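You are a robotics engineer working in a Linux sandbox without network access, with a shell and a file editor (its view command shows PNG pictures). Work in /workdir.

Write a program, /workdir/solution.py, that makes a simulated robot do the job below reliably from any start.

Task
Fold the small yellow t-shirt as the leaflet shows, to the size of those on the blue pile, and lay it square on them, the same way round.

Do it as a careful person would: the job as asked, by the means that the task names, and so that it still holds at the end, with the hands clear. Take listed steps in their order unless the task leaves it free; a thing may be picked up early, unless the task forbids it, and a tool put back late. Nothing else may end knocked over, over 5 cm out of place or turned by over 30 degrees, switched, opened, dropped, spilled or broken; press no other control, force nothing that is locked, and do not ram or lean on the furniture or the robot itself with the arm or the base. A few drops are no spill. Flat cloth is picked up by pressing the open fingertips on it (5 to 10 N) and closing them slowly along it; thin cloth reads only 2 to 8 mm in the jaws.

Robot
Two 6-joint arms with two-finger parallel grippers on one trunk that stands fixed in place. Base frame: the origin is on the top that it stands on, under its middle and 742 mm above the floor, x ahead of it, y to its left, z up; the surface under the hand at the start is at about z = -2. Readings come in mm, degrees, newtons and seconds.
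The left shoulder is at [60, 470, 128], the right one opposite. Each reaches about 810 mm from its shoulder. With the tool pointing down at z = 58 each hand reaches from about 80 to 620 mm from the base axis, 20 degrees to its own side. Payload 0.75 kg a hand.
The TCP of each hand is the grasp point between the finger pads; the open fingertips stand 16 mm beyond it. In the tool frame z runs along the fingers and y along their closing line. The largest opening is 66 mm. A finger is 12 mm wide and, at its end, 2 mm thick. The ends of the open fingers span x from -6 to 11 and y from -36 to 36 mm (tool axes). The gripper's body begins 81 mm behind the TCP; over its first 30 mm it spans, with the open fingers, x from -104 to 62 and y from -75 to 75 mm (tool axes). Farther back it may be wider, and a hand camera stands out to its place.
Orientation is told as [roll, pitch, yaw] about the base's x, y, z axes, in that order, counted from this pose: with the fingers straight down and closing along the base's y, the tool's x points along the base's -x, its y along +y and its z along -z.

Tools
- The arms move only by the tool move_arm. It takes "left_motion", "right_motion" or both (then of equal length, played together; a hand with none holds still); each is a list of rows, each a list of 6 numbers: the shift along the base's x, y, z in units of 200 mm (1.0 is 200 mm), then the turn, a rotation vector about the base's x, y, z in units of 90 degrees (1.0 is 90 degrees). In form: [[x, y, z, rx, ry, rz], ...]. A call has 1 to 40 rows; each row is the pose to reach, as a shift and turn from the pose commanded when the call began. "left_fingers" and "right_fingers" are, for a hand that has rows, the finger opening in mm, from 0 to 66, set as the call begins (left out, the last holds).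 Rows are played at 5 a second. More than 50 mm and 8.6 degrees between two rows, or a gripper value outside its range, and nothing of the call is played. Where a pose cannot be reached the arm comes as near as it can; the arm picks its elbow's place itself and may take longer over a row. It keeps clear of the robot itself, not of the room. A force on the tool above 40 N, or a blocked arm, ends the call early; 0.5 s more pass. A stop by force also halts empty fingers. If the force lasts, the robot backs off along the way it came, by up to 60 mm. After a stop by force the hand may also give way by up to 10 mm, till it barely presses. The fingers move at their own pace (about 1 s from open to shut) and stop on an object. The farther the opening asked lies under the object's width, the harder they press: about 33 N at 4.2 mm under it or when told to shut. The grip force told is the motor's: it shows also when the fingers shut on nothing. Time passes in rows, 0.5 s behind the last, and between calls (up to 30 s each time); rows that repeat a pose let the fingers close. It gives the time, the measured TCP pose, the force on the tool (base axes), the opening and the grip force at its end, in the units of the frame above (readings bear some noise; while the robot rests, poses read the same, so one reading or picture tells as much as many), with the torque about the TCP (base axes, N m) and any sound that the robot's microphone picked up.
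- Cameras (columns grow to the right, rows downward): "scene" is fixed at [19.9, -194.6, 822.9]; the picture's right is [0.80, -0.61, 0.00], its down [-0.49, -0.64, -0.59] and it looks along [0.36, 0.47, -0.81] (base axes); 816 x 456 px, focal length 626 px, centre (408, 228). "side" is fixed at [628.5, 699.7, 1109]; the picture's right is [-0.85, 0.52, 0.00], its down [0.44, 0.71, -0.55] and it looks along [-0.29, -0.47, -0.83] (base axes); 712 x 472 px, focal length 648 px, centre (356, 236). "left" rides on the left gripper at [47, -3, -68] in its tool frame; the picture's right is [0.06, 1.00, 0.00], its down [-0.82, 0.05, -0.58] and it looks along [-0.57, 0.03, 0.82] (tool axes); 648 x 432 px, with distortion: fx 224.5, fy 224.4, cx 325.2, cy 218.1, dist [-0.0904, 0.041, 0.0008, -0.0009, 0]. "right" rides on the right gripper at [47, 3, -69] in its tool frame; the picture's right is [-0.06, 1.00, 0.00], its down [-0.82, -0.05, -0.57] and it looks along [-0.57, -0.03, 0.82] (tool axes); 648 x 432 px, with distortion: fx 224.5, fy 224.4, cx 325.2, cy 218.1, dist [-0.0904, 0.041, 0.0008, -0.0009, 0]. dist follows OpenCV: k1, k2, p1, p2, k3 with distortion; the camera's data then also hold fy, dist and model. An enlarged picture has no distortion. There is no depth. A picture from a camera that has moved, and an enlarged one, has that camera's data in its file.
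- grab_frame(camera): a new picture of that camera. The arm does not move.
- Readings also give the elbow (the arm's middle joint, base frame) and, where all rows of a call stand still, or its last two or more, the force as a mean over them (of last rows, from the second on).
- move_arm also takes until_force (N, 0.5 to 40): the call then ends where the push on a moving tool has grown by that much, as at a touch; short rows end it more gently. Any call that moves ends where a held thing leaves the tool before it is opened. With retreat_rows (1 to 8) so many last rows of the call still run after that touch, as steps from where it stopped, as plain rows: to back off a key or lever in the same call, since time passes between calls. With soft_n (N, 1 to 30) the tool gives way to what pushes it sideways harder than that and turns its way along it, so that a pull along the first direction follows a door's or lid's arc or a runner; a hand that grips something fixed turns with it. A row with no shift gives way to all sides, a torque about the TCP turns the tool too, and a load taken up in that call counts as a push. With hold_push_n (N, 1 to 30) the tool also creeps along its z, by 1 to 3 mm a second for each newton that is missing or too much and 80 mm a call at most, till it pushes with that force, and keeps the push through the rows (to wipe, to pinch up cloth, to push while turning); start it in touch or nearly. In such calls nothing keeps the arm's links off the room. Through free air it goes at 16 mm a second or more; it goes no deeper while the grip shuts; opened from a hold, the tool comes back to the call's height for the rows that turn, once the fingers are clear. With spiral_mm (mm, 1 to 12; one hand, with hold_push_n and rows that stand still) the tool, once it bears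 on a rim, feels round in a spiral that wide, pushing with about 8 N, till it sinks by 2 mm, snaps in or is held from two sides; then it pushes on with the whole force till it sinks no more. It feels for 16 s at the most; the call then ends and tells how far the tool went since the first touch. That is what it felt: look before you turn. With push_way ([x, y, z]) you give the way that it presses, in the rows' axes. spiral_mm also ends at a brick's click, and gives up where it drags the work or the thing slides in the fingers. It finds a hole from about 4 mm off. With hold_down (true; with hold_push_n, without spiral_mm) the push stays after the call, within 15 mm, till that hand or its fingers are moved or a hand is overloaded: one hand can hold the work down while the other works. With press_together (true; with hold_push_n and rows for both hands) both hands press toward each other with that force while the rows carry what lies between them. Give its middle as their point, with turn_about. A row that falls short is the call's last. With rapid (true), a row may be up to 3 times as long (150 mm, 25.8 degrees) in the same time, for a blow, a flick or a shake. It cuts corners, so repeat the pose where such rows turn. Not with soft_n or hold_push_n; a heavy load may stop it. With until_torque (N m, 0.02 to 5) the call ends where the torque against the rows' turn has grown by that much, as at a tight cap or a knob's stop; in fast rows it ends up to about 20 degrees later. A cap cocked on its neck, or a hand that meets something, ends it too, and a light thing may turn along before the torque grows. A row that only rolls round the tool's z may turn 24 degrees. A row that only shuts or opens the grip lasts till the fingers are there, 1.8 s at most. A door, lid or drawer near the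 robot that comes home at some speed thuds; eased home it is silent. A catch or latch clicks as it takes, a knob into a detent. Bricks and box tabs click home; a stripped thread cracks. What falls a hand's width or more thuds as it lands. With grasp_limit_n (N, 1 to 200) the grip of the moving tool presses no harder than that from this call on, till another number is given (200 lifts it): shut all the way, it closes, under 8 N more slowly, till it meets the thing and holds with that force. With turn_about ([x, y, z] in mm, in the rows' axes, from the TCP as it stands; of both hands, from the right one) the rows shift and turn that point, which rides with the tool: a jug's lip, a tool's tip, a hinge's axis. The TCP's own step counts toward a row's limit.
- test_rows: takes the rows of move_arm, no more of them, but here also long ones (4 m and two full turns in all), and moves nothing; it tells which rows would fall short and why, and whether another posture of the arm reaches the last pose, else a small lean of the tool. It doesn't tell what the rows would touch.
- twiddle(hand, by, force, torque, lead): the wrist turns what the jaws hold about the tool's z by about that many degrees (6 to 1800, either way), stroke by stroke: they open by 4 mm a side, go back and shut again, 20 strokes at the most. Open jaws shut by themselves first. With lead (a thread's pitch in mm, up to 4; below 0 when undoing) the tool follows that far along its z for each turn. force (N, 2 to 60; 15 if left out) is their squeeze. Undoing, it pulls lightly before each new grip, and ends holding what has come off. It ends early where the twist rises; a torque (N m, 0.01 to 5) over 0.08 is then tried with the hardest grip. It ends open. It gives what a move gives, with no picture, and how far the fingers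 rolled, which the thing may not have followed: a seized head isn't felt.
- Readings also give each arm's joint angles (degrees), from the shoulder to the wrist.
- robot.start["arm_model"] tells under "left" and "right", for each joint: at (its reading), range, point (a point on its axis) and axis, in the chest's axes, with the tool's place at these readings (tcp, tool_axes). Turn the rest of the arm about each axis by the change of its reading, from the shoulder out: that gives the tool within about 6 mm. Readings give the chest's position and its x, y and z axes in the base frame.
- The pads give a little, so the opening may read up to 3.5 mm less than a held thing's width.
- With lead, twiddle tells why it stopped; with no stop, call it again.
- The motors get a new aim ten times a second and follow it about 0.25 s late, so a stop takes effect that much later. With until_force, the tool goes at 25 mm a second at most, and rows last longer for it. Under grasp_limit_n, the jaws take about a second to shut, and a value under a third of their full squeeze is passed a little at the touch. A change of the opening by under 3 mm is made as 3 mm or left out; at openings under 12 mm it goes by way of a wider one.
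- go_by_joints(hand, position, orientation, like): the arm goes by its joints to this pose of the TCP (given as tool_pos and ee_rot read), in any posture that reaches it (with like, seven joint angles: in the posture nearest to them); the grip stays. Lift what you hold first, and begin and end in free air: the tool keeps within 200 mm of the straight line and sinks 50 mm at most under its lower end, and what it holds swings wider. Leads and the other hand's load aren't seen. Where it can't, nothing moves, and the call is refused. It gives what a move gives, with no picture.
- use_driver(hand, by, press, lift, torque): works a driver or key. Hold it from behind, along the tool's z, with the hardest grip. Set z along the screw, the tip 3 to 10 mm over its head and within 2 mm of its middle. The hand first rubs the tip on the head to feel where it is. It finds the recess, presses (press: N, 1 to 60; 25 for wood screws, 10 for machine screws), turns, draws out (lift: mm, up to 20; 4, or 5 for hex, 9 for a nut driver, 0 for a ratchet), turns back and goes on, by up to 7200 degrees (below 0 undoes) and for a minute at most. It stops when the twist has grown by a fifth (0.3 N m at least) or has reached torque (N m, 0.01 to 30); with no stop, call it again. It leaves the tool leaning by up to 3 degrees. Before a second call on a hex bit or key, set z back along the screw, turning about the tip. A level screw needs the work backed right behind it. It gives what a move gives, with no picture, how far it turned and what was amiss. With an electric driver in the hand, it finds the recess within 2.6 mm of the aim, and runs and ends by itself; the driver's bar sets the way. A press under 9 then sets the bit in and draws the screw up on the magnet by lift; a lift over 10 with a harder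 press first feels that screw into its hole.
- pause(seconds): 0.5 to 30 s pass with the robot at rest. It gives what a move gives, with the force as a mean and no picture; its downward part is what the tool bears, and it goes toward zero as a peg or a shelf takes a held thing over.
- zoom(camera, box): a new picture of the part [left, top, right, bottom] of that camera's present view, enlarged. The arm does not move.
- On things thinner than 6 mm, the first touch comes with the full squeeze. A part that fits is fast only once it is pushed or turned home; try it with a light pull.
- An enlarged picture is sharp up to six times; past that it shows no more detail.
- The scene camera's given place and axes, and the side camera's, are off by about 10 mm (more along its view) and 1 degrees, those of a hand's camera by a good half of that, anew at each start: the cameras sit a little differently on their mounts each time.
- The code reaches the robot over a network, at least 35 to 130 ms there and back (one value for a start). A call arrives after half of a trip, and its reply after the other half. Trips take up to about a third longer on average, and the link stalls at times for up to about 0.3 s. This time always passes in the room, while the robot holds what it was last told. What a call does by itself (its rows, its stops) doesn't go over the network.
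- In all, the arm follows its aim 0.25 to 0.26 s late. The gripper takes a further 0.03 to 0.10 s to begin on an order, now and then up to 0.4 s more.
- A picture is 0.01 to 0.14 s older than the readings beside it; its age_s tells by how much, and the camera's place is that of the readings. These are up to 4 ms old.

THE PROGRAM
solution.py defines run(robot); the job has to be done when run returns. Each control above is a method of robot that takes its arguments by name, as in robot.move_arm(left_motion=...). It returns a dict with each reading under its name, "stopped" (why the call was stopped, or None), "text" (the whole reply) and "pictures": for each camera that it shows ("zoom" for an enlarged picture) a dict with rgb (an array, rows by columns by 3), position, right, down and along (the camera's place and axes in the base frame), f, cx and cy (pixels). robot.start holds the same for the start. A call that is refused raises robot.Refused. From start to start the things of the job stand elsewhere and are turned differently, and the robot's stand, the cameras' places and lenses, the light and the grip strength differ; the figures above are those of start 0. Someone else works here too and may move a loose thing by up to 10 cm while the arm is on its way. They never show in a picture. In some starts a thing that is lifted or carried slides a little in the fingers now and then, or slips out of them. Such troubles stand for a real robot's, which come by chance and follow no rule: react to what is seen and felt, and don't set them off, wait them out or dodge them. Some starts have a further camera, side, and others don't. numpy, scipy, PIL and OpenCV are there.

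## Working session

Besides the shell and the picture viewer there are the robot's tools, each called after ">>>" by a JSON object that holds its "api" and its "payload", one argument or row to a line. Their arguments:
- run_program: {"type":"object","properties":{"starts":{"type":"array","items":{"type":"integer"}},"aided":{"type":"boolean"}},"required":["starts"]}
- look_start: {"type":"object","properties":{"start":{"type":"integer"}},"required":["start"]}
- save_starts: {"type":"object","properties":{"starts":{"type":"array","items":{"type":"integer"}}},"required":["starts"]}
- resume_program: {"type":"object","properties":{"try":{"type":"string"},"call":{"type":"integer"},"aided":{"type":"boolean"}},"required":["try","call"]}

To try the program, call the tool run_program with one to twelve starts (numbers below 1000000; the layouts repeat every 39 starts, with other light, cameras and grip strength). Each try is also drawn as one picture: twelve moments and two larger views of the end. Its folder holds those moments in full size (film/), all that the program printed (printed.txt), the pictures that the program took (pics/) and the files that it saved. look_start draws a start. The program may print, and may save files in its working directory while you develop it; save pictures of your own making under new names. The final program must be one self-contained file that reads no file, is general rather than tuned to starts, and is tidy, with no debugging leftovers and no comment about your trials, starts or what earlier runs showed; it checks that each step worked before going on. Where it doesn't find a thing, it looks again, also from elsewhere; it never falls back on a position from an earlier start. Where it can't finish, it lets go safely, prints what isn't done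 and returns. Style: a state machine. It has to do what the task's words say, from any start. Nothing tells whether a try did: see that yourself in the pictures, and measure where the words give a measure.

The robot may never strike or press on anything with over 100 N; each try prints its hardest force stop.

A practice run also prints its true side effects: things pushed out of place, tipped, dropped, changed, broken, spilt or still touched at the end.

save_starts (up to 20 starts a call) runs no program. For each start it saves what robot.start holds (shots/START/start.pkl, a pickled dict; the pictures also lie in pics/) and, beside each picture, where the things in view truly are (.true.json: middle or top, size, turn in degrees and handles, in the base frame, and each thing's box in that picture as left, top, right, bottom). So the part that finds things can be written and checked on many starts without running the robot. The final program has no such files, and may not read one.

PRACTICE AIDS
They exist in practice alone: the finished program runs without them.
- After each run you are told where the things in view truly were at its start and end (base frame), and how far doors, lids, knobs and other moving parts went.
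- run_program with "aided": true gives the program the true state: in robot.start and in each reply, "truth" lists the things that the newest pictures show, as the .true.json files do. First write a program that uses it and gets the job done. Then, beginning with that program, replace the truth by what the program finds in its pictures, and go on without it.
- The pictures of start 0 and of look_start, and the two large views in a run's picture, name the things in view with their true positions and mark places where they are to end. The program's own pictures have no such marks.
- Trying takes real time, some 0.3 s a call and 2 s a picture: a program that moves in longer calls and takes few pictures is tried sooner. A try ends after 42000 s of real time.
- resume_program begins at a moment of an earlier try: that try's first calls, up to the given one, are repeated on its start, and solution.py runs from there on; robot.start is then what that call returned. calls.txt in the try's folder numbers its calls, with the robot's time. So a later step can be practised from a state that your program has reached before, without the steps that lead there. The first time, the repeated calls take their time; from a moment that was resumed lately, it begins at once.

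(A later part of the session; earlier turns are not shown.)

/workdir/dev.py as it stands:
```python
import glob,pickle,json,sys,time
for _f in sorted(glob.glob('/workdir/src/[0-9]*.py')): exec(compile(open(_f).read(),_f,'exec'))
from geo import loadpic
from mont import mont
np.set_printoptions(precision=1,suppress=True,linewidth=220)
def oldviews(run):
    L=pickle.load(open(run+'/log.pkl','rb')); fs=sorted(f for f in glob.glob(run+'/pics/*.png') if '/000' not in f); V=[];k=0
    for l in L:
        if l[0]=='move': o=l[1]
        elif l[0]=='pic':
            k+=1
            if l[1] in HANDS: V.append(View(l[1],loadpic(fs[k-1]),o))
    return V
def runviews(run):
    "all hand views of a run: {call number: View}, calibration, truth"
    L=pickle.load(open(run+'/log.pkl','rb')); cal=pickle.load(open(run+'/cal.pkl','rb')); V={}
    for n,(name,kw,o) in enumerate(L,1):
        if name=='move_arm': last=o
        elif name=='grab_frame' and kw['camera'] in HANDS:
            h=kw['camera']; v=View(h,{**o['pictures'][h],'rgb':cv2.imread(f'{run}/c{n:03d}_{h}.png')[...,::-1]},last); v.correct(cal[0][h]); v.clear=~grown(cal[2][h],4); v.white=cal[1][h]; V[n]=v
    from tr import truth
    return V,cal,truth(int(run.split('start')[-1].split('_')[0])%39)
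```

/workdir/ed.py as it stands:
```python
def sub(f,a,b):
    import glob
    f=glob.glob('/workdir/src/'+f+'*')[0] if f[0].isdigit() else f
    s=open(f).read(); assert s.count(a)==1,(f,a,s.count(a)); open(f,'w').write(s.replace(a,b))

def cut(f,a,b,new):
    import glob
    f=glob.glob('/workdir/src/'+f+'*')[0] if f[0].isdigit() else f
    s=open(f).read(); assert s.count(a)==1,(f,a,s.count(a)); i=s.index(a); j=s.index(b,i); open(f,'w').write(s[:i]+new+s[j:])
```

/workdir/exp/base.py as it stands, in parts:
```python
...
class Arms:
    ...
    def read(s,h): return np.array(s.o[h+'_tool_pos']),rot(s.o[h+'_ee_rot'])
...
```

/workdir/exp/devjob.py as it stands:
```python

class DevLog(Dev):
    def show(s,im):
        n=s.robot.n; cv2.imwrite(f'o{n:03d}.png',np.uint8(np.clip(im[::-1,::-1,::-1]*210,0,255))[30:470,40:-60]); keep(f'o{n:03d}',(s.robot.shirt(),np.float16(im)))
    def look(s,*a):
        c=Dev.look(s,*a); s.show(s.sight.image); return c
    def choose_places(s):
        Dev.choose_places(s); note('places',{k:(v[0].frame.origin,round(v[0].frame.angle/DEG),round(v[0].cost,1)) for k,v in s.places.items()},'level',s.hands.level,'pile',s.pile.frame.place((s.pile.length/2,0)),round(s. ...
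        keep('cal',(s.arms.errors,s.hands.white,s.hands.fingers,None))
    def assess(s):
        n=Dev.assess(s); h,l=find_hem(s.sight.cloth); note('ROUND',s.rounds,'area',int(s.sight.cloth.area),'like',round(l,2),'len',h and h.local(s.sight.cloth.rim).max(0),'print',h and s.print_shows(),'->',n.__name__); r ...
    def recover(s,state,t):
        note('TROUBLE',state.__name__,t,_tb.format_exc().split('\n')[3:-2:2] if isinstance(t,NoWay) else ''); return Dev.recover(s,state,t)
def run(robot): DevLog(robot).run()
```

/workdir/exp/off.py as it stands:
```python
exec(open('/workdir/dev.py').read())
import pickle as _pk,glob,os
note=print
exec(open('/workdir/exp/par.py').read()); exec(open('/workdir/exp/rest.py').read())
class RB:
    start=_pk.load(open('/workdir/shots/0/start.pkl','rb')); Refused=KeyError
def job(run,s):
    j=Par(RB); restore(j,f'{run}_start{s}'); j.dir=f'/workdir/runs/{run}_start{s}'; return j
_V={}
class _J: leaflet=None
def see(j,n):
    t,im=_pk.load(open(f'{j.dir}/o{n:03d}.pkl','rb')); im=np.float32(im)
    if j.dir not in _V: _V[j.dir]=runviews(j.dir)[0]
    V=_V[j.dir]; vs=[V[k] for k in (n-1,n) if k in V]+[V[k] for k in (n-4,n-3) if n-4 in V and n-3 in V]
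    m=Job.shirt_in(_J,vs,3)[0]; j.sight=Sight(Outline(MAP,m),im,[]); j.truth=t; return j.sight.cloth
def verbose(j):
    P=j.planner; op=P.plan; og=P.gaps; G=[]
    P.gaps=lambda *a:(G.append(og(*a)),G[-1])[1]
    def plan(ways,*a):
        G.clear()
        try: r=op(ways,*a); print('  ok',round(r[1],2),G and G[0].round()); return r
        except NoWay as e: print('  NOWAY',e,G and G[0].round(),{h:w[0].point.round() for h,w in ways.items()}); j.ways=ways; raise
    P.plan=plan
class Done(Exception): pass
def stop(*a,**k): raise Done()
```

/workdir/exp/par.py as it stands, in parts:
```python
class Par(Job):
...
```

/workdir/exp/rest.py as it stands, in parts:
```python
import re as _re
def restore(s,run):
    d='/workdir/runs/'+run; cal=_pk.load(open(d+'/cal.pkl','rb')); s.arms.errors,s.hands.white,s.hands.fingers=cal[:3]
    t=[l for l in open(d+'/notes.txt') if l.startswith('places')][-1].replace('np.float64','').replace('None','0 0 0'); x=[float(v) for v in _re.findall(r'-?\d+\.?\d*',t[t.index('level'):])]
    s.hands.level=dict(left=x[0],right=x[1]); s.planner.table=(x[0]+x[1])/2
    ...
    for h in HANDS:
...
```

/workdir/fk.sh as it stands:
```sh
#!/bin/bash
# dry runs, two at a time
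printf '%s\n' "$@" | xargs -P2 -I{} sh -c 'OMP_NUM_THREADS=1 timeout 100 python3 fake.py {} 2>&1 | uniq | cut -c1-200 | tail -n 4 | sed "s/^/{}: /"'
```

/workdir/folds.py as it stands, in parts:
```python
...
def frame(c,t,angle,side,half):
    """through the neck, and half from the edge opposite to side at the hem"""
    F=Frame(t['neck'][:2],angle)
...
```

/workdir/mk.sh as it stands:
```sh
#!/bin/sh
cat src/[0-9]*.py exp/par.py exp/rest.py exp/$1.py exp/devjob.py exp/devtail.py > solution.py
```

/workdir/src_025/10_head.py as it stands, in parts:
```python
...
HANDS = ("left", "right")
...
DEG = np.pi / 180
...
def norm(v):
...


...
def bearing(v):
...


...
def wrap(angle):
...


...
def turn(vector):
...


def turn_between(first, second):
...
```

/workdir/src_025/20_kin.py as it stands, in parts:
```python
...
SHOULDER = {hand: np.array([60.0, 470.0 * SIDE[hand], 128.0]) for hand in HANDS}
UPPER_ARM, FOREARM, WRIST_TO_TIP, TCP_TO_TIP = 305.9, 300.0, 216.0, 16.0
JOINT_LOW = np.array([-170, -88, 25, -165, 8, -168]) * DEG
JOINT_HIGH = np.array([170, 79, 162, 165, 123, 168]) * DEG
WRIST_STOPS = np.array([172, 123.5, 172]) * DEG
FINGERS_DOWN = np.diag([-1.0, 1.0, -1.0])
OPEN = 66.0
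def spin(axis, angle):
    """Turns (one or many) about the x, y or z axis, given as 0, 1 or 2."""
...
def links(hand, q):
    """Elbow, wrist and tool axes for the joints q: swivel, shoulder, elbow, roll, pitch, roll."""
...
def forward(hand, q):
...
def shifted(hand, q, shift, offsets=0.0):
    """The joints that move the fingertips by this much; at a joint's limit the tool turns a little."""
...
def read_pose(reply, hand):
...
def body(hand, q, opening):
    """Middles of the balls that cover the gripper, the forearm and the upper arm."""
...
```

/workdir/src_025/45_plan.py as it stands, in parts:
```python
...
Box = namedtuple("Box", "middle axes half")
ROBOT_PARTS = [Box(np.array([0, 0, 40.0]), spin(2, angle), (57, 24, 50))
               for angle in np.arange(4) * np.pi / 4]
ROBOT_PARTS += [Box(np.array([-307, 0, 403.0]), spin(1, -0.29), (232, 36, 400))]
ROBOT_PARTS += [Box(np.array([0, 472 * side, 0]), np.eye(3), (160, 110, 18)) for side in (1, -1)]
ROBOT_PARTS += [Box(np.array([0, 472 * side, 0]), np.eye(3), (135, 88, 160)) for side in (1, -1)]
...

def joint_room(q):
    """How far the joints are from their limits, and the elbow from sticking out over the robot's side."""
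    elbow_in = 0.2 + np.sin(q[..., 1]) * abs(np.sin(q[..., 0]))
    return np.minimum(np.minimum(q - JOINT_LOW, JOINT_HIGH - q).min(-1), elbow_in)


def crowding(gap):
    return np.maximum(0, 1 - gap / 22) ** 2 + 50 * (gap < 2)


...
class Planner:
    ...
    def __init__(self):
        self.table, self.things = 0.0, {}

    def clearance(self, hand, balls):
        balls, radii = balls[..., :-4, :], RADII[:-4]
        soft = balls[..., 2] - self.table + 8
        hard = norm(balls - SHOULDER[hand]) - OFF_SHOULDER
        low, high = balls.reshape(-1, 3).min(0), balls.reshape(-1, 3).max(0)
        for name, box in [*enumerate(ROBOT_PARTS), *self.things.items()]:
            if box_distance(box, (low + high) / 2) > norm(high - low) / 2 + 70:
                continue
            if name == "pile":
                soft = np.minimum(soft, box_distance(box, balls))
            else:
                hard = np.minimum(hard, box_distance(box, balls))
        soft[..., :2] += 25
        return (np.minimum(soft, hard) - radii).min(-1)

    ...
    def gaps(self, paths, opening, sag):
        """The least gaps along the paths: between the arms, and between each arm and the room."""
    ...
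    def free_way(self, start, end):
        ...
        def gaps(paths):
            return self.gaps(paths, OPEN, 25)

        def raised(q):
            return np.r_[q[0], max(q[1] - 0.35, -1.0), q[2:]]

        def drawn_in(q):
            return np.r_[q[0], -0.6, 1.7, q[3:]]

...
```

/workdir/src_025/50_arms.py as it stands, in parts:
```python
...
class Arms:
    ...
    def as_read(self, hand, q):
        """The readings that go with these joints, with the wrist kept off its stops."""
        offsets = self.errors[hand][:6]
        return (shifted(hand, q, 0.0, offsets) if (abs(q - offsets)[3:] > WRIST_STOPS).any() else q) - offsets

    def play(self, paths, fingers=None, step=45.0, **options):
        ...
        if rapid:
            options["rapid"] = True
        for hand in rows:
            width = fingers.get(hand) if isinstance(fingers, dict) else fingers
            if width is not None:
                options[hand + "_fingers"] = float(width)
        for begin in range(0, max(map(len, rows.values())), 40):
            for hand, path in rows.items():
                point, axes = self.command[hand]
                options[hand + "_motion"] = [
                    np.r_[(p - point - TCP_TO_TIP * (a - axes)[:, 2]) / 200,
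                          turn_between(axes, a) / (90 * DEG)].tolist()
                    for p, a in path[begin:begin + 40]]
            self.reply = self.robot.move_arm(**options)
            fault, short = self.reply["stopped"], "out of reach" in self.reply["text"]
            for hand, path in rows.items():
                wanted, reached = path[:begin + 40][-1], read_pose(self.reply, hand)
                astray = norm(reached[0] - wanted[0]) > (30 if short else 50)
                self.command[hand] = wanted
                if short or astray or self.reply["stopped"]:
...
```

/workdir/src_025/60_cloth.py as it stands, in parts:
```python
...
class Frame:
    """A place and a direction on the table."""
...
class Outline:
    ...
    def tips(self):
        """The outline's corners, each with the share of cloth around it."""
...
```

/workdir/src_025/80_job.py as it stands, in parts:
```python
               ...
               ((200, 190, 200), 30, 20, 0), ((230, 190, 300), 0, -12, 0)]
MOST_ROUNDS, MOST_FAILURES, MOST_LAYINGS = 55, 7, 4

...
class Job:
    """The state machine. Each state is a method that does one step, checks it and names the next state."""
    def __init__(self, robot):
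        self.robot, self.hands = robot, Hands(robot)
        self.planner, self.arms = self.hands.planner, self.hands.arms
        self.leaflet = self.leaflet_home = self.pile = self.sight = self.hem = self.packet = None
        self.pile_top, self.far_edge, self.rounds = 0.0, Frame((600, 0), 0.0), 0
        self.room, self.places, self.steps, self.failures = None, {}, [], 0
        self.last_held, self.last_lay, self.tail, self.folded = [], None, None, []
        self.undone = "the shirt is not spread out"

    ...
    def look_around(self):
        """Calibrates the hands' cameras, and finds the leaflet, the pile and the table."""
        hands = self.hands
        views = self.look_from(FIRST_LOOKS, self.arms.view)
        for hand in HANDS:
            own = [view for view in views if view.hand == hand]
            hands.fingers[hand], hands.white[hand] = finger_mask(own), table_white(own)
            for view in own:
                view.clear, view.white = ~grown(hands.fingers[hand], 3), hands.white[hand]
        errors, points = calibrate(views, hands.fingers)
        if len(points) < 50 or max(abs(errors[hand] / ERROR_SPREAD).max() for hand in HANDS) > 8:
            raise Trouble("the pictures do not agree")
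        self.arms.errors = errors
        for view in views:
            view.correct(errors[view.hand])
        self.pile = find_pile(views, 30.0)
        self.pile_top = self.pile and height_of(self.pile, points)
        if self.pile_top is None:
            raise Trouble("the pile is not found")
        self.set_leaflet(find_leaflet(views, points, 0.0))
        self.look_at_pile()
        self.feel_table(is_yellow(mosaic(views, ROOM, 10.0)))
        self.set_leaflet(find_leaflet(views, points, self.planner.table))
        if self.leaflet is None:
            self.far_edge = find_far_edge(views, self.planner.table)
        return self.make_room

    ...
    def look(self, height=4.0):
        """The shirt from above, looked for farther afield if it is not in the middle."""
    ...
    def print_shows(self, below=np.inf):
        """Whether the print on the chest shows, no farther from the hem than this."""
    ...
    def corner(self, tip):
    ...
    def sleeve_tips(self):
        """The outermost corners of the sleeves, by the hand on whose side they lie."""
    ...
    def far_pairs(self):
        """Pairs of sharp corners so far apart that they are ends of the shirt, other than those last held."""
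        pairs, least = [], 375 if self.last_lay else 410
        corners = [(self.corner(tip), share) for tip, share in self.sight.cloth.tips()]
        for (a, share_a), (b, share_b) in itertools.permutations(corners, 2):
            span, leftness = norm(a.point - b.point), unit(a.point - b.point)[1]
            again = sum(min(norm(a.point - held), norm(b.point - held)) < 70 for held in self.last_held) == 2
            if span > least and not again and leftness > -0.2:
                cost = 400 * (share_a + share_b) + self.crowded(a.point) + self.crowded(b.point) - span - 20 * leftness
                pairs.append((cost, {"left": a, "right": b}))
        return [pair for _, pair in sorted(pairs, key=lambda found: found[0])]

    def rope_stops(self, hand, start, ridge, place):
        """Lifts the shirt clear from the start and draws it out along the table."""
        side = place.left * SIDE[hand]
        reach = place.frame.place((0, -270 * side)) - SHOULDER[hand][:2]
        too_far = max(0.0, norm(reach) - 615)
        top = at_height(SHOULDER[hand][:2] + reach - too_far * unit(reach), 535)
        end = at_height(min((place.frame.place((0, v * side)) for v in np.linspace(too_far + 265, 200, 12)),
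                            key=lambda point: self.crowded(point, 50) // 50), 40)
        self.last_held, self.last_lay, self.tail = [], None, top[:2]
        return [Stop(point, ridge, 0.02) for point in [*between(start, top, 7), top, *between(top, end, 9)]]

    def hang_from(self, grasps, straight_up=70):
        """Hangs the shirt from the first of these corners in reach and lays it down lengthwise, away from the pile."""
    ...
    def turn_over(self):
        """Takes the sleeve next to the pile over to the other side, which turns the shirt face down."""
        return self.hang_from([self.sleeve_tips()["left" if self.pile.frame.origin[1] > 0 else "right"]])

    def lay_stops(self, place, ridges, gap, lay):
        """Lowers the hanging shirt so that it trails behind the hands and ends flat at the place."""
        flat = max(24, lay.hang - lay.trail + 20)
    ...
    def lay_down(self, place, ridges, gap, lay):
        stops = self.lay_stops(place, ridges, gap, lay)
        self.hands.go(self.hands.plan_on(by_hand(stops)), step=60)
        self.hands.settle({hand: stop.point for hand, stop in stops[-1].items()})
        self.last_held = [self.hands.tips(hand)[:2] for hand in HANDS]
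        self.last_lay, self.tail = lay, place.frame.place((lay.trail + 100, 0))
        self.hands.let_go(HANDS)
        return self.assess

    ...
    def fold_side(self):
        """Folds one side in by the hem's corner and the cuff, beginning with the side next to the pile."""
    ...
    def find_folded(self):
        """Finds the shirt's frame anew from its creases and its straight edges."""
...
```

```bash
cd /workdir && cat > /tmp/e.py <<'E'
from ed import sub, cut
cut('45','def joint_room(q):','def crowding','''def elbow_in(q):
    """How far the elbow is from sticking out over the robot's side, where the room is not seen."""
    return 0.2 + np.sin(q[..., 1]) * abs(np.sin(q[..., 0]))


def joint_room(q):
    """How far the joints are from their limits."""
    return np.minimum(np.minimum(q - JOINT_LOW, JOINT_HIGH - q).min(-1), elbow_in(q))


def tucked(q):
    """These joints with the upper arm leaning back no farther than keeps the elbow in."""
    less = max(0.0, -np.arcsin(0.19 / max(0.19, abs(np.sin(q[0])))) - q[1])
    return np.maximum(q + less * np.array([0, 1, -1, 0, 0, 0]), JOINT_LOW)


''')
sub('45','''            return self.gaps(paths, OPEN, 25)
''','''            elbows = [elbow_in(np.linspace(path[:-1], path[1:], 6)).min() for path in paths.values()]
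            return np.r_[self.gaps(paths, OPEN, 25), 35 + UPPER_ARM * np.array(elbows)]
''')
sub('45','return np.r_[q[0], max(q[1] - 0.35, -1.0), q[2:]]','return tucked(np.r_[q[0], max(q[1] - 0.35, -1.0), q[2:]])')
sub('45','return np.r_[q[0], -0.6, 1.7, q[3:]]','return tucked(np.r_[q[0], -0.6, 1.7, q[3:]])')
sub('45','''ROBOT_PARTS += [Box(np.array([-307, 0, 403.0]), spin(1, -0.29), (232, 36, 400))]
''','''MAST = Box(np.array([-307, 0, 403.0]), spin(1, -0.29), (232, 36, 400))
ROBOT_PARTS += [MAST]
''')
sub('45','''        self.table, self.things = 0.0, {}
''','''        self.table, self.things, self.swivel_offset = 0.0, {}, dict.fromkeys(HANDS, 0.0)

    def mast_as_read(self, hand):
        """The robot keeps clear of its mast by the joints' readings, which may put the mast farther ahead."""
        return MAST._replace(middle=MAST.middle + [max(0.0, SHOULDER[hand][1] * self.swivel_offset[hand]), 0, 0])
''')
sub('45','''        for name, box in [*enumerate(ROBOT_PARTS), *self.things.items()]:
''','''        parts = [self.mast_as_read(hand) if box is MAST else box for box in ROBOT_PARTS]
        for name, box in [*enumerate(parts), *self.things.items()]:
''')
sub('80','''        self.arms.errors = errors
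''','''        self.arms.errors, self.planner.swivel_offset = errors, {hand: errors[hand][0] for hand in HANDS}
''')
sub('20','WRIST_STOPS = np.array([172, 123.5, 172]) * DEG','WRIST_STOPS, PITCH_MARGIN = np.array([172, 121, 172]) * DEG, np.array([0, 0, 0, 0, 2.5, 0]) * DEG')
sub('50','''        return (shifted(hand, q, 0.0, offsets) if (abs(q - offsets)[3:] > WRIST_STOPS).any() else q) - offsets
''','''        near_stop = (abs(q - offsets)[3:] > WRIST_STOPS).any()
        return (shifted(hand, q, 0.0, offsets - PITCH_MARGIN) if near_stop else q) - offsets
''')
sub('50','''        point, axes = self.command[hand]
        self.doubt[hand] = share = self.doubt[hand] / (1 + self.doubt[hand])
        self.command[hand] = point + share * (read_pose(self.reply, hand)[0] - point), axes
''','''        (point, axes), (read_point, read_axes) = self.command[hand], read_pose(self.reply, hand)
        self.doubt[hand] = share = self.doubt[hand] / (1 + self.doubt[hand])
        self.command[hand] = point + share * (read_point - point), turn(share * turn_between(axes, read_axes)) @ axes
''')
sub('80','self.last_held, self.last_lay, self.tail, self.folded = [], None, None, []','self.last_held, self.least_span, self.tail, self.folded = [], 410, None, []')
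sub('80','''        pairs, least = [], 375 if self.last_lay else 410
        corners = [(self.corner(tip), share) for tip, share in self.sight.cloth.tips()]
''','''        pairs, corners = [], [(self.corner(tip), share) for tip, share in self.sight.cloth.tips()]
''')
sub('80','if span > least and','if span > self.least_span and')
sub('80','self.last_held, self.last_lay, self.tail = [], None, top[:2]','self.last_held, self.least_span, self.tail = [], 410, top[:2]')
sub('80','self.last_lay, self.tail = lay, place','self.least_span, self.tail = 375, place')
sub('80','''        return self.hang_from([self.sleeve_tips()["left" if self.pile.frame.origin[1] > 0 else "right"]])
''','''        self.hang_from([self.sleeve_tips()["left" if self.pile.frame.origin[1] > 0 else "right"]])
        self.least_span = 320
        return self.assess
''')
sub('80','55, 7, 4','55, 7, 6')
sub('exp/devjob.py',"'print',h and s.print_shows()","'print',h and s.hem and s.print_shows()")
E
PYTHONPATH=. python3 /tmp/e.py; cat > /tmp/q5.py <<'E'
exec(open('/workdir/exp/off.py').read())
for s,n in ((1484,307),(1485,314),(1485,360),(1489,383),(1492,332),(1493,284),(1499,276),(1504,252),(1512,242),(1512,388),(1520,253)):
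    j=job('025',s); see(j,n); j.least_span=300
    print(s,n,[(np.int_(p['left'].point),np.int_(p['right'].point),int(norm(p['left'].point-p['right'].point))) for p in j.far_pairs()[:3]])
E
python3 /tmp/q5.py
```

```text
1484 307 [(array([156, -31]), array([ 341, -432]), 441), (array([156, -31]), array([ 295, -447]), 438), (array([156, -31]), array([ 313, -446]), 443)]
1485 314 [(array([391, 472]), array([240, 123]), 380), (array([391, 472]), array([168, 198]), 352), (array([421, 415]), array([240, 123]), 343)]
1485 360 [(array([405, 442]), array([289,  15]), 442), (array([405, 442]), array([285,  19]), 439), (array([404, 435]), array([289,  15]), 434)]
1489 383 []
1492 332 [(array([287, 441]), array([342,  53]), 391), (array([300, 433]), array([342,  53]), 382), (array([271, 430]), array([342,  53]), 383)]
1493 284 [(array([319, 512]), array([416, 105]), 417), (array([319, 512]), array([466, 162]), 379), (array([319, 512]), array([279, 186]), 327)]
1499 276 [(array([210, -14]), array([ 354, -448]), 456), (array([210, -14]), array([ 322, -458]), 457), (array([210, -14]), array([ 314, -455]), 452)]
1504 252 [(array([480, 495]), array([353, 110]), 405), (array([480, 495]), array([283, 132]), 413), (array([480, 495]), array([238, 177]), 399)]
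1512 242 [(array([333, 443]), array([305,  59]), 384), (array([300, 454]), array([305,  59]), 394), (array([294, 448]), array([305,  59]), 388)]
1512 388 [(array([318, 460]), array([402,  78]), 390), (array([286, 440]), array([402,  78]), 379), (array([318, 460]), array([422, 104]), 371)]
1520 253 [(array([239, 519]), array([301,  78]), 445), (array([232, 510]), array([301,  78]), 437), (array([239, 519]), array([391, 208]), 345)]
```

```bash
cd /workdir && cat > /tmp/q6.py <<'E'
exec(open('/workdir/exp/off.py').read())
import re
for r,s,n,o,a in (('025',1489,165,(452,186),-156),('025',1489,265,None,None),('024',1451,151,None,None)):
    j=job(r,s); 
    L=open(j.dir+'/notes.txt').read().split('\n'); k=[i for i,l in enumerate(L) if l.startswith(f'#{n} pic')][0]
    sl=[l for l in L[:k] if l.startswith('NOTE slide')][-1]; x=list(map(float,re.findall(r'-?\d+',sl))); print(sl)
    c=see(j,n); j.hem=Frame(x[3:5],x[5]*DEG); j.folded=[1.]; j.look=lambda *a:c; Job.find_folded(j)
    for off in (0,1):
        j.planner.swivel_offset={h:off*j.arms.errors[h][0] for h in HANDS}; verbose(j) if not off else 0
        def pin(p,o): print(s,off,{h:(forward(h,q[0])[0].round(),links(h,q[0])[1].round(),j.planner.clearance(h,body(h,q[0],32)).round(),round(wrap(2*(bearing(forward(h,q[0])[1][:,1])-np.pi/2-j.hem.angle))/2/DEG)) for h,q in p.items()}); raise Done()
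        j.pinch=pin
        try: j.fold_side()
        except Done: pass
        except Trouble as e: print(e)
E
python3 /tmp/q6.py
```

```text
NOTE slide [446 191] -171 to [452 186] -156
  NOWAY out of the right hand's reach [] {'left': array([107., 274.,  -8.]), 'right': array([362., 308.,  -5.])}
  NOWAY out of the right hand's reach [] {'right': array([107., 274.,  -5.]), 'left': array([362., 308.,  -8.])}
  NOWAY out of the right hand's reach [] {'left': array([ 99., 244.,  -8.]), 'right': array([362., 308.,  -5.])}
  ok 0.72 [63. 30.  3.]
1489 0 {'right': (array([ 99., 244.,  -5.]), array([ 48., 103., 150.]), np.float64(3.0), 45), 'left': (array([362., 308.,  -8.]), array([362., 308., 208.]), np.float64(32.0), 0)}
  NOWAY out of the right hand's reach [] {'left': array([107., 274.,  -8.]), 'right': array([362., 308.,  -5.])}
  NOWAY out of the right hand's reach [] {'right': array([107., 274.,  -5.]), 'left': array([362., 308.,  -8.])}
  NOWAY out of the right hand's reach [] {'left': array([ 99., 244.,  -8.]), 'right': array([362., 308.,  -5.])}
  ok 0.82 [63. 30. 21.]
1489 1 {'right': (array([ 99., 244.,  -5.]), array([ 86.,  94., 150.]), np.float64(21.0), 60), 'left': (array([362., 308.,  -8.]), array([362., 308., 208.]), np.float64(32.0), 0)}
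NOTE slide [447 185] -168 to [455 169] -168
  NOWAY out of the right hand's reach [] {'left': array([133., 325.,  -8.]), 'right': array([390., 312.,  -5.])}
  NOWAY out of the right hand's reach [] {'right': array([133., 325.,  -5.]), 'left': array([390., 312.,  -8.])}
  NOWAY out of the right hand's reach [] {'left': array([119., 297.,  -8.]), 'right': array([390., 312.,  -5.])}
  NOWAY out of the right hand's reach [] {'right': array([119., 297.,  -5.]), 'left': array([390., 312.,  -8.])}
  NOWAY out of the right hand's reach [] {'left': array([105., 270.,  -8.]), 'right': array([390., 312.,  -5.])}
  NOWAY out of the right hand's reach [] {'right': array([105., 270.,  -5.]), 'left': array([390., 312.,  -8.])}
  NOWAY out of the right hand's reach [] {'left': array([ 91., 242.,  -8.]), 'right': array([390., 312.,  -5.])}
  ok 0.89 [87. 30.  3.]
1489 0 {'right': (array([ 91., 242.,  -5.]), array([ 48.,  98., 150.]), np.float64(3.0), 60), 'left': (array([390., 312.,  -8.]), array([390., 312., 208.]), np.float64(32.0), 0)}
  NOWAY out of the right hand's reach [] {'left': array([133., 325.,  -8.]), 'right': array([390., 312.,  -5.])}
  NOWAY out of the right hand's reach [] {'right': array([133., 325.,  -5.]), 'left': array([390., 312.,  -8.])}
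  NOWAY out of the right hand's reach [] {'left': array([119., 297.,  -8.]), 'right': array([390., 312.,  -5.])}
  NOWAY out of the right hand's reach [] {'right': array([119., 297.,  -5.]), 'left': array([390., 312.,  -8.])}
  NOWAY out of the right hand's reach [] {'left': array([105., 270.,  -8.]), 'right': array([390., 312.,  -5.])}
  NOWAY out of the right hand's reach [] {'right': array([105., 270.,  -5.]), 'left': array([390., 312.,  -8.])}
  NOWAY out of the right hand's reach [] {'left': array([ 91., 242.,  -8.]), 'right': array([390., 312.,  -5.])}
  ok 1.06 [87. 30. 21.]
1489 1 {'right': (array([ 91., 242.,  -5.]), array([ 87.,  92., 150.]), np.float64(21.0), 75), 'left': (array([390., 312.,  -8.]), array([390., 312., 208.]), np.float64(32.0), 0)}
NOTE slide [479 156] 178 to [472 144] 193
  NOWAY out of the right hand's reach [] {'left': array([110., 311.,  -4.]), 'right': array([415., 275.,  -2.])}
  NOWAY out of the right hand's reach [] {'right': array([110., 311.,  -2.]), 'left': array([415., 275.,  -4.])}
  NOWAY out of the right hand's reach [] {'left': array([111., 280.,  -4.]), 'right': array([415., 275.,  -2.])}
  NOWAY out of the right hand's reach [] {'right': array([111., 280.,  -2.]), 'left': array([415., 275.,  -4.])}
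  NOWAY out of the right hand's reach [] {'left': array([112., 250.,  -4.]), 'right': array([415., 275.,  -2.])}
  ok 0.84 [81. 31. 17.]
1451 0 {'right': (array([112., 250.,  -2.]), array([ 63., 108., 154.]), np.float64(17.0), 60), 'left': (array([415., 275.,  -4.]), array([415., 275., 212.]), np.float64(33.0), 0)}
  NOWAY out of the right hand's reach [] {'left': array([110., 311.,  -4.]), 'right': array([415., 275.,  -2.])}
  NOWAY out of the right hand's reach [] {'right': array([110., 311.,  -2.]), 'left': array([415., 275.,  -4.])}
  NOWAY out of the right hand's reach [] {'left': array([111., 280.,  -4.]), 'right': array([415., 275.,  -2.])}
  NOWAY out of the right hand's reach [] {'right': array([111., 280.,  -2.]), 'left': array([415., 275.,  -4.])}
  NOWAY out of the right hand's reach [] {'left': array([112., 250.,  -4.]), 'right': array([415., 275.,  -2.])}
  ok 1.12 [81. 31. 19.]
1451 1 {'right': (array([112., 250.,  -2.]), array([101., 100., 154.]), np.float64(21.0), 75), 'left': (array([415., 275.,  -4.]), array([415., 275., 212.]), np.float64(33.0), 0)}
```

```bash
cd /workdir && for d in runs/02[1-5]_*; do s=${d:14}; echo "$((s%39)) ${d:5:3} $(grep -E '^(BLOCK|TROUBLE)' $d/notes.txt | awk '/^TROUBLE/{printf "T:%s ",$2} /BLOCK packet/{if($NF=="assess")printf "Px "} /BLOCK laid/{if($NF=="finish")printf "OK "; if($NF=="take_off")printf "Lx "}')"; done | sort -n | awk '{k=$1; $1=""; a[k]=a[k]" |"$0} END{for(k=0;k<39;k++)print k,a[k]}' | cut -c1-220
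```

```text
0  | 021 | 023 Lx | 024 OK Px
1  | 021 T:t1 T:t2 | 022 OK | 024 Lx Lx
2  | 021 T:fold_side | 022 Lx | 023 T:look_around T:look_around Lx T:take_off T:assess T:assess T:assess T:assess T:assess T:assess T:assess | 024 Lx Lx | 025 T:carry_to_pile Px
3  | 025 Px
4  | 021 | 022 OK | 025 OK
5  | 022 T:carry_to_pile | 024 Lx Lx
6  | 021 T:fold_hem | 022 OK
7  | 021 T:carry_to_pile | 022 OK | 025 T:fold_side Px
8  | 023 T:spread_by_ends T:spread_by_ends T:spread_by_ends T:spread_by_ends | 024 T:fold_side Lx
9  | 023 T:spread_by_ends | 024 T:spread_by_sleeves T:spread_by_ends Lx
10  | 023 Lx | 025 OK
11  | 021 | 022 OK | 025 Lx
12  | 021 | 022 T:lay_by_hem OK | 024 Lx T:lay_by_hem
13  | 025 OK OK
14 
15 
16  | 021 T:carry_to_pile | 023 T:fold_hem | 024 OK OK
17  | 022 T:spread_by_ends | 025 OK OK
18  | 023 Lx Lx
19 
20  | 021 T:t2 | 022 OK | 024 Lx Lx
21  | 021 T:t3 T:t2
22  | 023 Lx | 025 OK
23  | 022 T:make_room OK
24  | 021 T:t2 T:t1 | 023 OK | 024 Lx
25 
26  | 023 OK
27 
28 
29 
30  | 022 T:carry_to_pile | 025 T:lay_by_hem T:lay_by_hem
31  | 023 Px T:spread_by_ends | 024 T:fold_hem
32 
33 
34  | 023 Lx | 024 | 025 Px Lx
35 
36 
37 
38  | 025 T:fold_hem OK
```

```bash
cd /workdir && (timeout 560 python3 chain.py all 2>&1 | sort -n | cut -c1-200)
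```

```text
0 6s 4.5 r0,l0 >(470 138 191) r60,l0 >(449 146 175) r74,l89 >(499 134 175)
1 6s 0.4 r-15,l0 >(488 -8 181) r59,l0 >(464 86 166) r-89,l75 >(514 86 167)
2 6s 0.7 l0,r0 >(69 24 -18) r0,l29 >(70 -12 -13) l-89,r-89 >(11 8 -13)
3 6s 1.7 r0,l0 >(471 131 195) r60,l0 >(444 150 178) r-89,l-89 >(526 151 178)
4 6s 1.1 r29,l0 >(496 31 182) r74,l0 >(452 101 170) r-89,l-89 >(510 102 172)
5 6s 0.4 r14,l0 >(489 43 179) r74,l0 >(452 84 170) r89,l89 >(517 85 168)
6 6s 0.4 r0,l0 >(492 6 182) r59,l0 >(464 130 173) r-89,l-89 >(515 123 171)
7 6s 2.2 r14,l0 >(459 159 197) r59,l0 >(438 178 181) r75,l-89 >(507 181 182)
8 6s 3.6 r0,l0 >(464 177 202) r59,l0 >(426 193 183) r-89,l-89 >(515 198 183)
9 6s 1.8 r29,l-14 >(69 -35 -23) r0,l60 l75,r-89 >(7 54 -24)
10 6s 0.4 l29,r0 >(495 16 178) r59,l0 >(467 98 174) r74,l89 >(505 102 173)
11 6s 0.2 l-29,r0 >(487 -25 181) r45,l0 >(478 98 167) r75,l-89 >(501 98 167)
12 6s 1.1 r29,l0 >(492 15 179) r59,l0 >(454 85 168) r-89,l-89 >(516 85 169)
13 6s 1.5 r-15,l0 >(495 30 182) r59,l0 r89,l89 >(529 30 181)
14 6s 0.4 r14,l0 >(476 39 184) r75,l0 >(458 77 171) r-89,l-89 >(510 90 169)
15 6s 1.5 r-15,l0 >(476 112 192) r59,l0 >(449 129 176) r89,l89 >(517 133 175)
16 6s 0.7 l0,r0 >(78 9 -8) r0,l30 >(72 -8 -11) l89,r89 >(12 -7 -13)
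17 6s 0.7 l0,r-14 >(63 18 0) r0,l30 >(66 -1 -1) l75,r-89 >(16 -13 0)
18 6s 1.0 r-30,l0 >(493 26 182) r74,l0 >(459 105 175) r74,l89 >(521 108 177)
19 6s 0.2 l-15,r0 >(493 -23 178) r60,l0 >(469 98 169) r-89,l-89 >(512 95 170)
20 6s 0.4 r14,l0 >(500 0 181) r59,l0 >(442 70 164) r-89,l-74 >(512 69 164)
21 6s 0.4 r0,l0 >(496 15 180) r60,l0 >(447 70 165) r-89,l-89 >(516 73 166)
22 6s 0.8 r15,l0 >(488 69 179) r74,l0 >(447 87 164) r89,l89 >(500 73 166)
23 6s 0.4 r14,l0 >(484 -22 176) r74,l0 >(460 98 167) r-89,l75 >(513 92 166)
25 6s 0.8 r15,l0 >(483 21 180) r59,l0 >(466 78 169) r89,l74 >(516 77 169)
26 6s 1.1 r29,l0 >(501 21 181) r59,l0 >(448 55 168) r-89,l-74 >(517 56 169)
27 6s 1.2 r-15,l0 >(487 54 181) r74,l0 >(452 97 170) r-89,l-89 >(502 94 168)
28 6s 0.8 l30,r0 >(484 65 186) r59,l0 >(459 103 171) r89,l89 >(506 108 171)
29 6s 0.8 l0,r-15 >(68 -20 -10) r0,l45 l-89,r-89 >(13 -12 -9)
30 6s 1.0 l-15,r0 >(491 -10 182) r45,l0 >(474 72 167) r-89,l-89 >(511 73 168)
31 6s 5.3 r29,l0 >(463 173 196) r59,l0 >(436 171 183) r74,l89 >(503 180 185)
32 6s 1.1 r29,l0 >(488 1 176) r59,l0 >(464 122 168) r89,l74 >(507 95 168)
33 6s 0.4 r14,l0 >(495 -28 182) r44,l0 >(449 47 160) r-89,l-89 >(507 42 159)
34 6s 1.8 l0,r0 >(62 -30 -20) r0,l59 >(72 -44 -15) l75,r-89 >(6 -19 -9)
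35 6s 0.8 r-15,l0 >(498 25 181) r59,l0 >(449 94 172) r89,l89 >(516 91 169)
36 6s 0.4 r0,l0 >(485 74 184) r74,l0 >(453 94 168) r-89,l-89 >(511 97 168)
37 6s 0.7 l0,r0 >(89 28 -21) r0,l-14 >(62 -19 -15) l-89,r-89 >(21 4 -13)
38 6s 1.0 r-14,l0 >(497 41 183) r60,l0 >(448 74 168) r-89,l-74 >(519 80 170)
```

```bash
cd /workdir && cat > exp/e15.py <<'E'
class Dev(Par):
    CAP=850
    def assess(s):
        if s.arms.reply['time']>s.CAP: s.look(); return s.finish
        return Par.assess(s)
E
./mk.sh e15 && cp -r src src_026 && ./fk.sh 0 2 7 38 && python3 -c "print([1521+k for k in (0,3,7,8,31,2,9,34,29,37,15,27)])"
```

```text
2: Not done: the shirt is not spread out
2: 2 2 time 874
0: Not done: the shirt is not spread out
0: 0 0 time 856
7: Not done: the shirt is not folded neatly
7: 7 7 time 906
38: Not done: the shirt is not folded neatly
38: 38 38 time 879
[1521, 1524, 1528, 1529, 1552, 1523, 1530, 1555, 1550, 1558, 1536, 1548]
```

>>> {"api": "run_program", "payload": {
  "starts": [1521,1524,1528,1529,1552,1523,1530,1555,1550,1558,1536,1548],
  "aided": true
}}

```text
start 1521: the program ran to its end; ended at 899 s after 628 calls; force stops 0; side effects: none; picture: runs/026_start1521/film.png
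truly, at the start (base frame, mm): small yellow t-shirt middle [314.0, 142.0, 20.0], its own corners (two of the hem, then the upper outer ends) [[269.0, 108.0, 1.0], [317.0, 148.0, 0.0], [359.0, 88.0, -1.0], [247.0, 245.0, -1.0]], the middle of its top edge [351.0, 186.0, 0.0], 22% lying open; folded blue t-shirt middle [251.0, -131.0, 29.0], turned -92.0 degrees; folded blue t-shirt middle [249.0, -141.0, 8.0], turned -95.0 degrees; leaflet middle [580.0, 76.0, 131.0], turned -99.0 degrees
truly, at the end (base frame, mm): small yellow t-shirt middle [243.0, -139.0, 52.0], its own corners (two of the hem, then the upper outer ends) [[350.0, -98.0, 51.0], [336.0, -175.0, 48.0], [282.0, -165.0, 45.0], [254.0, -151.0, 44.0]], the middle of its top edge [330.0, -135.0, 63.0], 27% lying open; folded blue t-shirt middle [251.0, -132.0, 29.0], turned -93.0 degrees; folded blue t-shirt middle [249.0, -144.0, 8.0], turned -96.0 degrees
The shirt lies folded on the pile.

start 1524: the program ran to its end; ended at 397 s after 323 calls; force stops 0; side effects: none; picture: runs/026_start1524/film.png
truly, at the start (base frame, mm): small yellow t-shirt middle [255.0, 102.0, 18.0], its own corners (two of the hem, then the upper outer ends) [[204.0, 79.0, -1.0], [259.0, 108.0, -2.0], [288.0, 40.0, -3.0], [211.0, 217.0, -3.0]], the middle of its top edge [301.0, 137.0, -2.0], 22% lying open; leaflet middle [554.0, 215.0, 129.0], turned -97.0 degrees; folded blue t-shirt middle [317.0, -132.0, 27.0], turned -76.0 degrees; folded blue t-shirt middle [319.0, -136.0, 6.0], turned -79.0 degrees
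truly, at the end (base frame, mm): small yellow t-shirt middle [310.0, -140.0, 51.0], its own corners (two of the hem, then the upper outer ends) [[397.0, -85.0, 47.0], [399.0, -129.0, 47.0], [320.0, -156.0, 55.0], [332.0, -73.0, 46.0]], the middle of its top edge [400.0, -108.0, 43.0], 26% lying open; folded blue t-shirt middle [318.0, -133.0, 27.0], turned -76.0 degrees; folded blue t-shirt middle [319.0, -136.0, 6.0], turned -79.0 degrees
finish: the leaflet is not back in its place
finish: the leaflet is not found
finish: the leaflet is not found
The shirt lies folded on the pile.
Not done: the leaflet is not back in its place

start 1528: the program ran to its end; ended at 901 s after 621 calls; force stops 0; side effects: none; picture: runs/026_start1528/film.png
truly, at the start (base frame, mm): small yellow t-shirt middle [195.0, 42.0, 14.0], its own corners (two of the hem, then the upper outer ends) [[152.0, 7.0, -5.0], [197.0, 49.0, -6.0], [242.0, -10.0, -6.0], [124.0, 143.0, -6.0]], the middle of its top edge [230.0, 88.0, -6.0], 22% lying open; leaflet middle [447.0, 73.0, 125.0], turned -103.0 degrees; folded blue t-shirt middle [89.0, -189.0, 24.0], turned -77.0 degrees; folded blue t-shirt middle [92.0, -193.0, 3.0], turned -79.0 degrees
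truly, at the end (base frame, mm): small yellow t-shirt middle [298.0, 252.0, 6.0], its own corners (two of the hem, then the upper outer ends) [[369.0, 169.0, 19.0], [284.0, 20.0, -3.0], [246.0, 120.0, -6.0], [333.0, 502.0, 4.0]], the middle of its top edge [305.0, 316.0, -6.0], 42% lying open; folded blue t-shirt middle [88.0, -217.0, 24.0], turned -78.0 degrees; folded blue t-shirt middle [90.0, -219.0, 3.0], turned -80.0 degrees; leaflet middle [449.0, 78.0, 125.0], turned -102.0 degrees
Not done: the shirt is not spread out

start 1529: the program ran to its end; ended at 303 s after 209 calls; force stops 0; side effects: none; picture: runs/026_start1529/film.png
truly, at the start (base frame, mm): small yellow t-shirt middle [208.0, 214.0, 18.0], its own corners (two of the hem, then the upper outer ends) [[154.0, 201.0, 0.0], [213.0, 219.0, -2.0], [228.0, 147.0, -2.0], [188.0, 335.0, -2.0]], the middle of its top edge [260.0, 239.0, -2.0], 22% lying open; folded blue t-shirt middle [280.0, -120.0, 28.0], turned -74.0 degrees; folded blue t-shirt middle [283.0, -122.0, 7.0], turned -77.0 degrees; leaflet middle [617.0, 196.0, 129.0], turned -97.0 degrees
truly, at the end (base frame, mm): small yellow t-shirt middle [275.0, -117.0, 50.0], its own corners (two of the hem, then the upper outer ends) [[363.0, -55.0, 47.0], [363.0, -121.0, 47.0], [294.0, -69.0, 51.0], [299.0, -154.0, 51.0]], the middle of its top edge [375.0, -80.0, 44.0], 27% lying open; folded blue t-shirt middle [280.0, -120.0, 28.0], turned -74.0 degrees; folded blue t-shirt middle [283.0, -122.0, 7.0], turned -77.0 degrees; leaflet middle [617.0, 196.0, 129.0], turned -97.0 degrees
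The shirt lies folded on the pile.

start 1552: the program ran to its end; ended at 674 s after 472 calls; force stops 0; side effects: none; picture: runs/026_start1552/film.png
truly, at the start (base frame, mm): small yellow t-shirt middle [190.0, 87.0, 19.0], its own corners (two of the hem, then the upper outer ends) [[142.0, 60.0, 0.0], [194.0, 93.0, -2.0], [228.0, 28.0, -2.0], [137.0, 198.0, -2.0]], the middle of its top edge [233.0, 126.0, -1.0], 22% lying open; folded blue t-shirt middle [171.0, -151.0, 28.0], turned -96.0 degrees; leaflet middle [574.0, 99.0, 129.0], turned -97.0 degrees; folded blue t-shirt middle [169.0, -165.0, 7.0], turned -98.0 degrees
truly, at the end (base frame, mm): small yellow t-shirt middle [161.0, -150.0, 53.0], its own corners (two of the hem, then the upper outer ends) [[268.0, -126.0, 49.0], [270.0, -195.0, 57.0], [151.0, -165.0, 51.0], [183.0, -73.0, 64.0]], the middle of its top edge [245.0, -174.0, 53.0], 26% lying open; folded blue t-shirt middle [171.0, -151.0, 28.0], turned -96.0 degrees; folded blue t-shirt middle [169.0, -165.0, 7.0], turned -98.0 degrees
fold_hem: the arms can do it in none of the ways
The shirt lies folded on the pile.

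start 1523: the program ran to its end; ended at 571 s after 389 calls; force stops 0; side effects: none; picture: runs/026_start1523/film.png
truly, at the start (base frame, mm): small yellow t-shirt middle [124.0, -120.0, 18.0], its own corners (two of the hem, then the upper outer ends) [[179.0, -112.0, -1.0], [119.0, -124.0, -2.0], [110.0, -51.0, -3.0], [135.0, -243.0, -2.0]], the middle of its top edge [71.0, -141.0, -2.0], 22% lying open; folded blue t-shirt middle [212.0, 209.0, 27.0], turned 82.0 degrees; folded blue t-shirt middle [215.0, 220.0, 6.0], turned 80.0 degrees
truly, at the end (base frame, mm): small yellow t-shirt middle [224.0, 225.0, 50.0], its own corners (two of the hem, then the upper outer ends) [[125.0, 165.0, 46.0], [140.0, 270.0, 48.0], [198.0, 193.0, 51.0], [190.0, 281.0, 47.0]], the middle of its top edge [129.0, 230.0, 44.0], 26% lying open; folded blue t-shirt middle [217.0, 214.0, 27.0], turned 79.0 degrees; folded blue t-shirt middle [218.0, 225.0, 6.0], turned 78.0 degrees
The shirt lies folded on the pile.

start 1530: the program ran to its end; ended at 894 s after 521 calls; force stops 0; side effects: none; picture: runs/026_start1530/film.png
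truly, at the start (base frame, mm): small yellow t-shirt middle [87.0, -149.0, 13.0], its own corners (two of the hem, then the upper outer ends) [[140.0, -133.0, -5.0], [82.0, -154.0, -7.0], [63.0, -83.0, -7.0], [115.0, -269.0, -7.0]], the middle of its top edge [37.0, -178.0, -7.0], 22% lying open; folded blue t-shirt middle [193.0, 184.0, 23.0], turned 114.0 degrees; folded blue t-shirt middle [191.0, 193.0, 2.0], turned 111.0 degrees
truly, at the end (base frame, mm): small yellow t-shirt middle [307.0, -345.0, 13.0], its own corners (two of the hem, then the upper outer ends) [[297.0, -469.0, 3.0], [244.0, -370.0, -1.0], [326.0, -363.0, 25.0], [281.0, -354.0, 9.0]], the middle of its top edge [276.0, -448.0, 12.0], 23% lying open; folded blue t-shirt middle [193.0, 185.0, 23.0], turned 114.0 degrees; folded blue t-shirt middle [191.0, 193.0, 2.0], turned 111.0 degrees
lay_by_hem: the left hand did not get there
Not done: the shirt is not folded neatly

start 1555: the program ran to its end; ended at 860 s after 550 calls; force stops 0; side effects: none; picture: runs/026_start1555/film.png
truly, at the start (base frame, mm): small yellow t-shirt middle [184.0, -98.0, 22.0], its own corners (two of the hem, then the upper outer ends) [[226.0, -62.0, 3.0], [182.0, -105.0, 1.0], [135.0, -48.0, 1.0], [259.0, -196.0, 1.0]], the middle of its top edge [150.0, -145.0, 2.0], 22% lying open; folded blue t-shirt middle [256.0, 143.0, 31.0], turned 92.0 degrees; folded blue t-shirt middle [256.0, 154.0, 10.0], turned 89.0 degrees
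truly, at the end (base frame, mm): small yellow t-shirt middle [266.0, -144.0, 4.0], its own corners (two of the hem, then the upper outer ends) [[45.0, -276.0, 8.0], [65.0, 18.0, 2.0], [413.0, 79.0, 6.0], [307.0, -319.0, 1.0]], the middle of its top edge [460.0, -171.0, 1.0], 93% lying open; folded blue t-shirt middle [256.0, 143.0, 31.0], turned 92.0 degrees; folded blue t-shirt middle [256.0, 154.0, 10.0], turned 89.0 degrees
lay_by_hem: out of the left hand's reach
lay_by_hem: out of the left hand's reach
Not done: the shirt is not spread out

start 1550: the program ran to its end; ended at 832 s after 484 calls; force stops 0; side effects: none; picture: runs/026_start1550/film.png
truly, at the start (base frame, mm): small yellow t-shirt middle [160.0, -112.0, 12.0], its own corners (two of the hem, then the upper outer ends) [[213.0, -95.0, -7.0], [155.0, -117.0, -8.0], [135.0, -46.0, -9.0], [190.0, -231.0, -8.0]], the middle of its top edge [110.0, -141.0, -8.0], 22% lying open; folded blue t-shirt middle [142.0, 181.0, 21.0], turned 88.0 degrees; folded blue t-shirt middle [143.0, 188.0, 0.0], turned 85.0 degrees
truly, at the end (base frame, mm): small yellow t-shirt middle [149.0, 182.0, 44.0], its own corners (two of the hem, then the upper outer ends) [[61.0, 174.0, 40.0], [52.0, 214.0, 48.0], [160.0, 206.0, 44.0], [124.0, 215.0, 41.0]], the middle of its top edge [54.0, 199.0, 49.0], 26% lying open; folded blue t-shirt middle [143.0, 184.0, 21.0], turned 87.0 degrees; folded blue t-shirt middle [143.0, 190.0, 0.0], turned 85.0 degrees
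The shirt lies folded on the pile.

start 1558: the program ran to its end; ended at 861 s after 576 calls; force stops 0; side effects: none; picture: runs/026_start1558/film.png
truly, at the start (base frame, mm): small yellow t-shirt middle [172.0, -42.0, 18.0], its own corners (two of the hem, then the upper outer ends) [[227.0, -35.0, -1.0], [166.0, -46.0, -3.0], [159.0, 27.0, -3.0], [179.0, -165.0, -3.0]], the middle of its top edge [117.0, -62.0, -2.0], 22% lying open; folded blue t-shirt middle [272.0, 250.0, 27.0], turned 78.0 degrees; folded blue t-shirt middle [276.0, 261.0, 6.0], turned 75.0 degrees
truly, at the end (base frame, mm): small yellow t-shirt middle [281.0, -86.0, 0.0], its own corners (two of the hem, then the upper outer ends) [[51.0, -229.0, 1.0], [79.0, 78.0, 2.0], [415.0, 135.0, 6.0], [331.0, -284.0, -3.0]], the middle of its top edge [475.0, -105.0, -2.0], 93% lying open; folded blue t-shirt middle [272.0, 250.0, 27.0], turned 78.0 degrees; folded blue t-shirt middle [276.0, 261.0, 6.0], turned 75.0 degrees
Not done: the shirt is not spread out

start 1536: the program ran to its end; ended at 901 s after 607 calls; force stops 0; side effects: none; picture: runs/026_start1536/film.png
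truly, at the start (base frame, mm): small yellow t-shirt middle [247.0, 179.0, 18.0], its own corners (two of the hem, then the upper outer ends) [[199.0, 151.0, -1.0], [250.0, 186.0, -2.0], [286.0, 121.0, -3.0], [191.0, 289.0, -2.0]], the middle of its top edge [289.0, 219.0, -2.0], 22% lying open; leaflet middle [535.0, 255.0, 129.0], turned -90.0 degrees; folded blue t-shirt middle [268.0, -182.0, 27.0], turned -120.0 degrees; folded blue t-shirt middle [261.0, -184.0, 6.0], turned -123.0 degrees
truly, at the end (base frame, mm): small yellow t-shirt middle [257.0, 170.0, 2.0], its own corners (two of the hem, then the upper outer ends) [[392.0, 270.0, -2.0], [444.0, -11.0, -2.0], [93.0, 68.0, 6.0], [224.0, 343.0, -3.0]], the middle of its top edge [75.0, 215.0, -2.0], 80% lying open; folded blue t-shirt middle [268.0, -182.0, 27.0], turned -120.0 degrees; folded blue t-shirt middle [261.0, -184.0, 6.0], turned -123.0 degrees; leaflet middle [533.0, 248.0, 129.0], turned -90.0 degrees
lay_by_hem: the left hand did not get there
fold_hem: the arms can do it in none of the ways
lay_by_hem: the left hand did not get there
Not done: the shirt is not spread out

start 1548: the program ran to its end; ended at 390 s after 273 calls; force stops 0; side effects: none; picture: runs/026_start1548/film.png
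truly, at the start (base frame, mm): small yellow t-shirt middle [262.0, 16.0, 13.0], its own corners (two of the hem, then the upper outer ends) [[210.0, -5.0, -5.0], [266.0, 22.0, -7.0], [292.0, -47.0, -7.0], [222.0, 133.0, -7.0]], the middle of its top edge [309.0, 50.0, -7.0], 22% lying open; folded blue t-shirt middle [270.0, -179.0, 23.0], turned -80.0 degrees; folded blue t-shirt middle [272.0, -186.0, 2.0], turned -83.0 degrees; leaflet middle [517.0, 73.0, 124.0], turned -79.0 degrees
truly, at the end (base frame, mm): small yellow t-shirt middle [263.0, -175.0, 47.0], its own corners (two of the hem, then the upper outer ends) [[351.0, -109.0, 43.0], [340.0, -227.0, 45.0], [268.0, -136.0, 55.0], [257.0, -100.0, 51.0]], the middle of its top edge [363.0, -158.0, 46.0], 25% lying open; folded blue t-shirt middle [270.0, -180.0, 23.0], turned -80.0 degrees; folded blue t-shirt middle [272.0, -186.0, 2.0], turned -83.0 degrees
The shirt lies folded on the pile.
```

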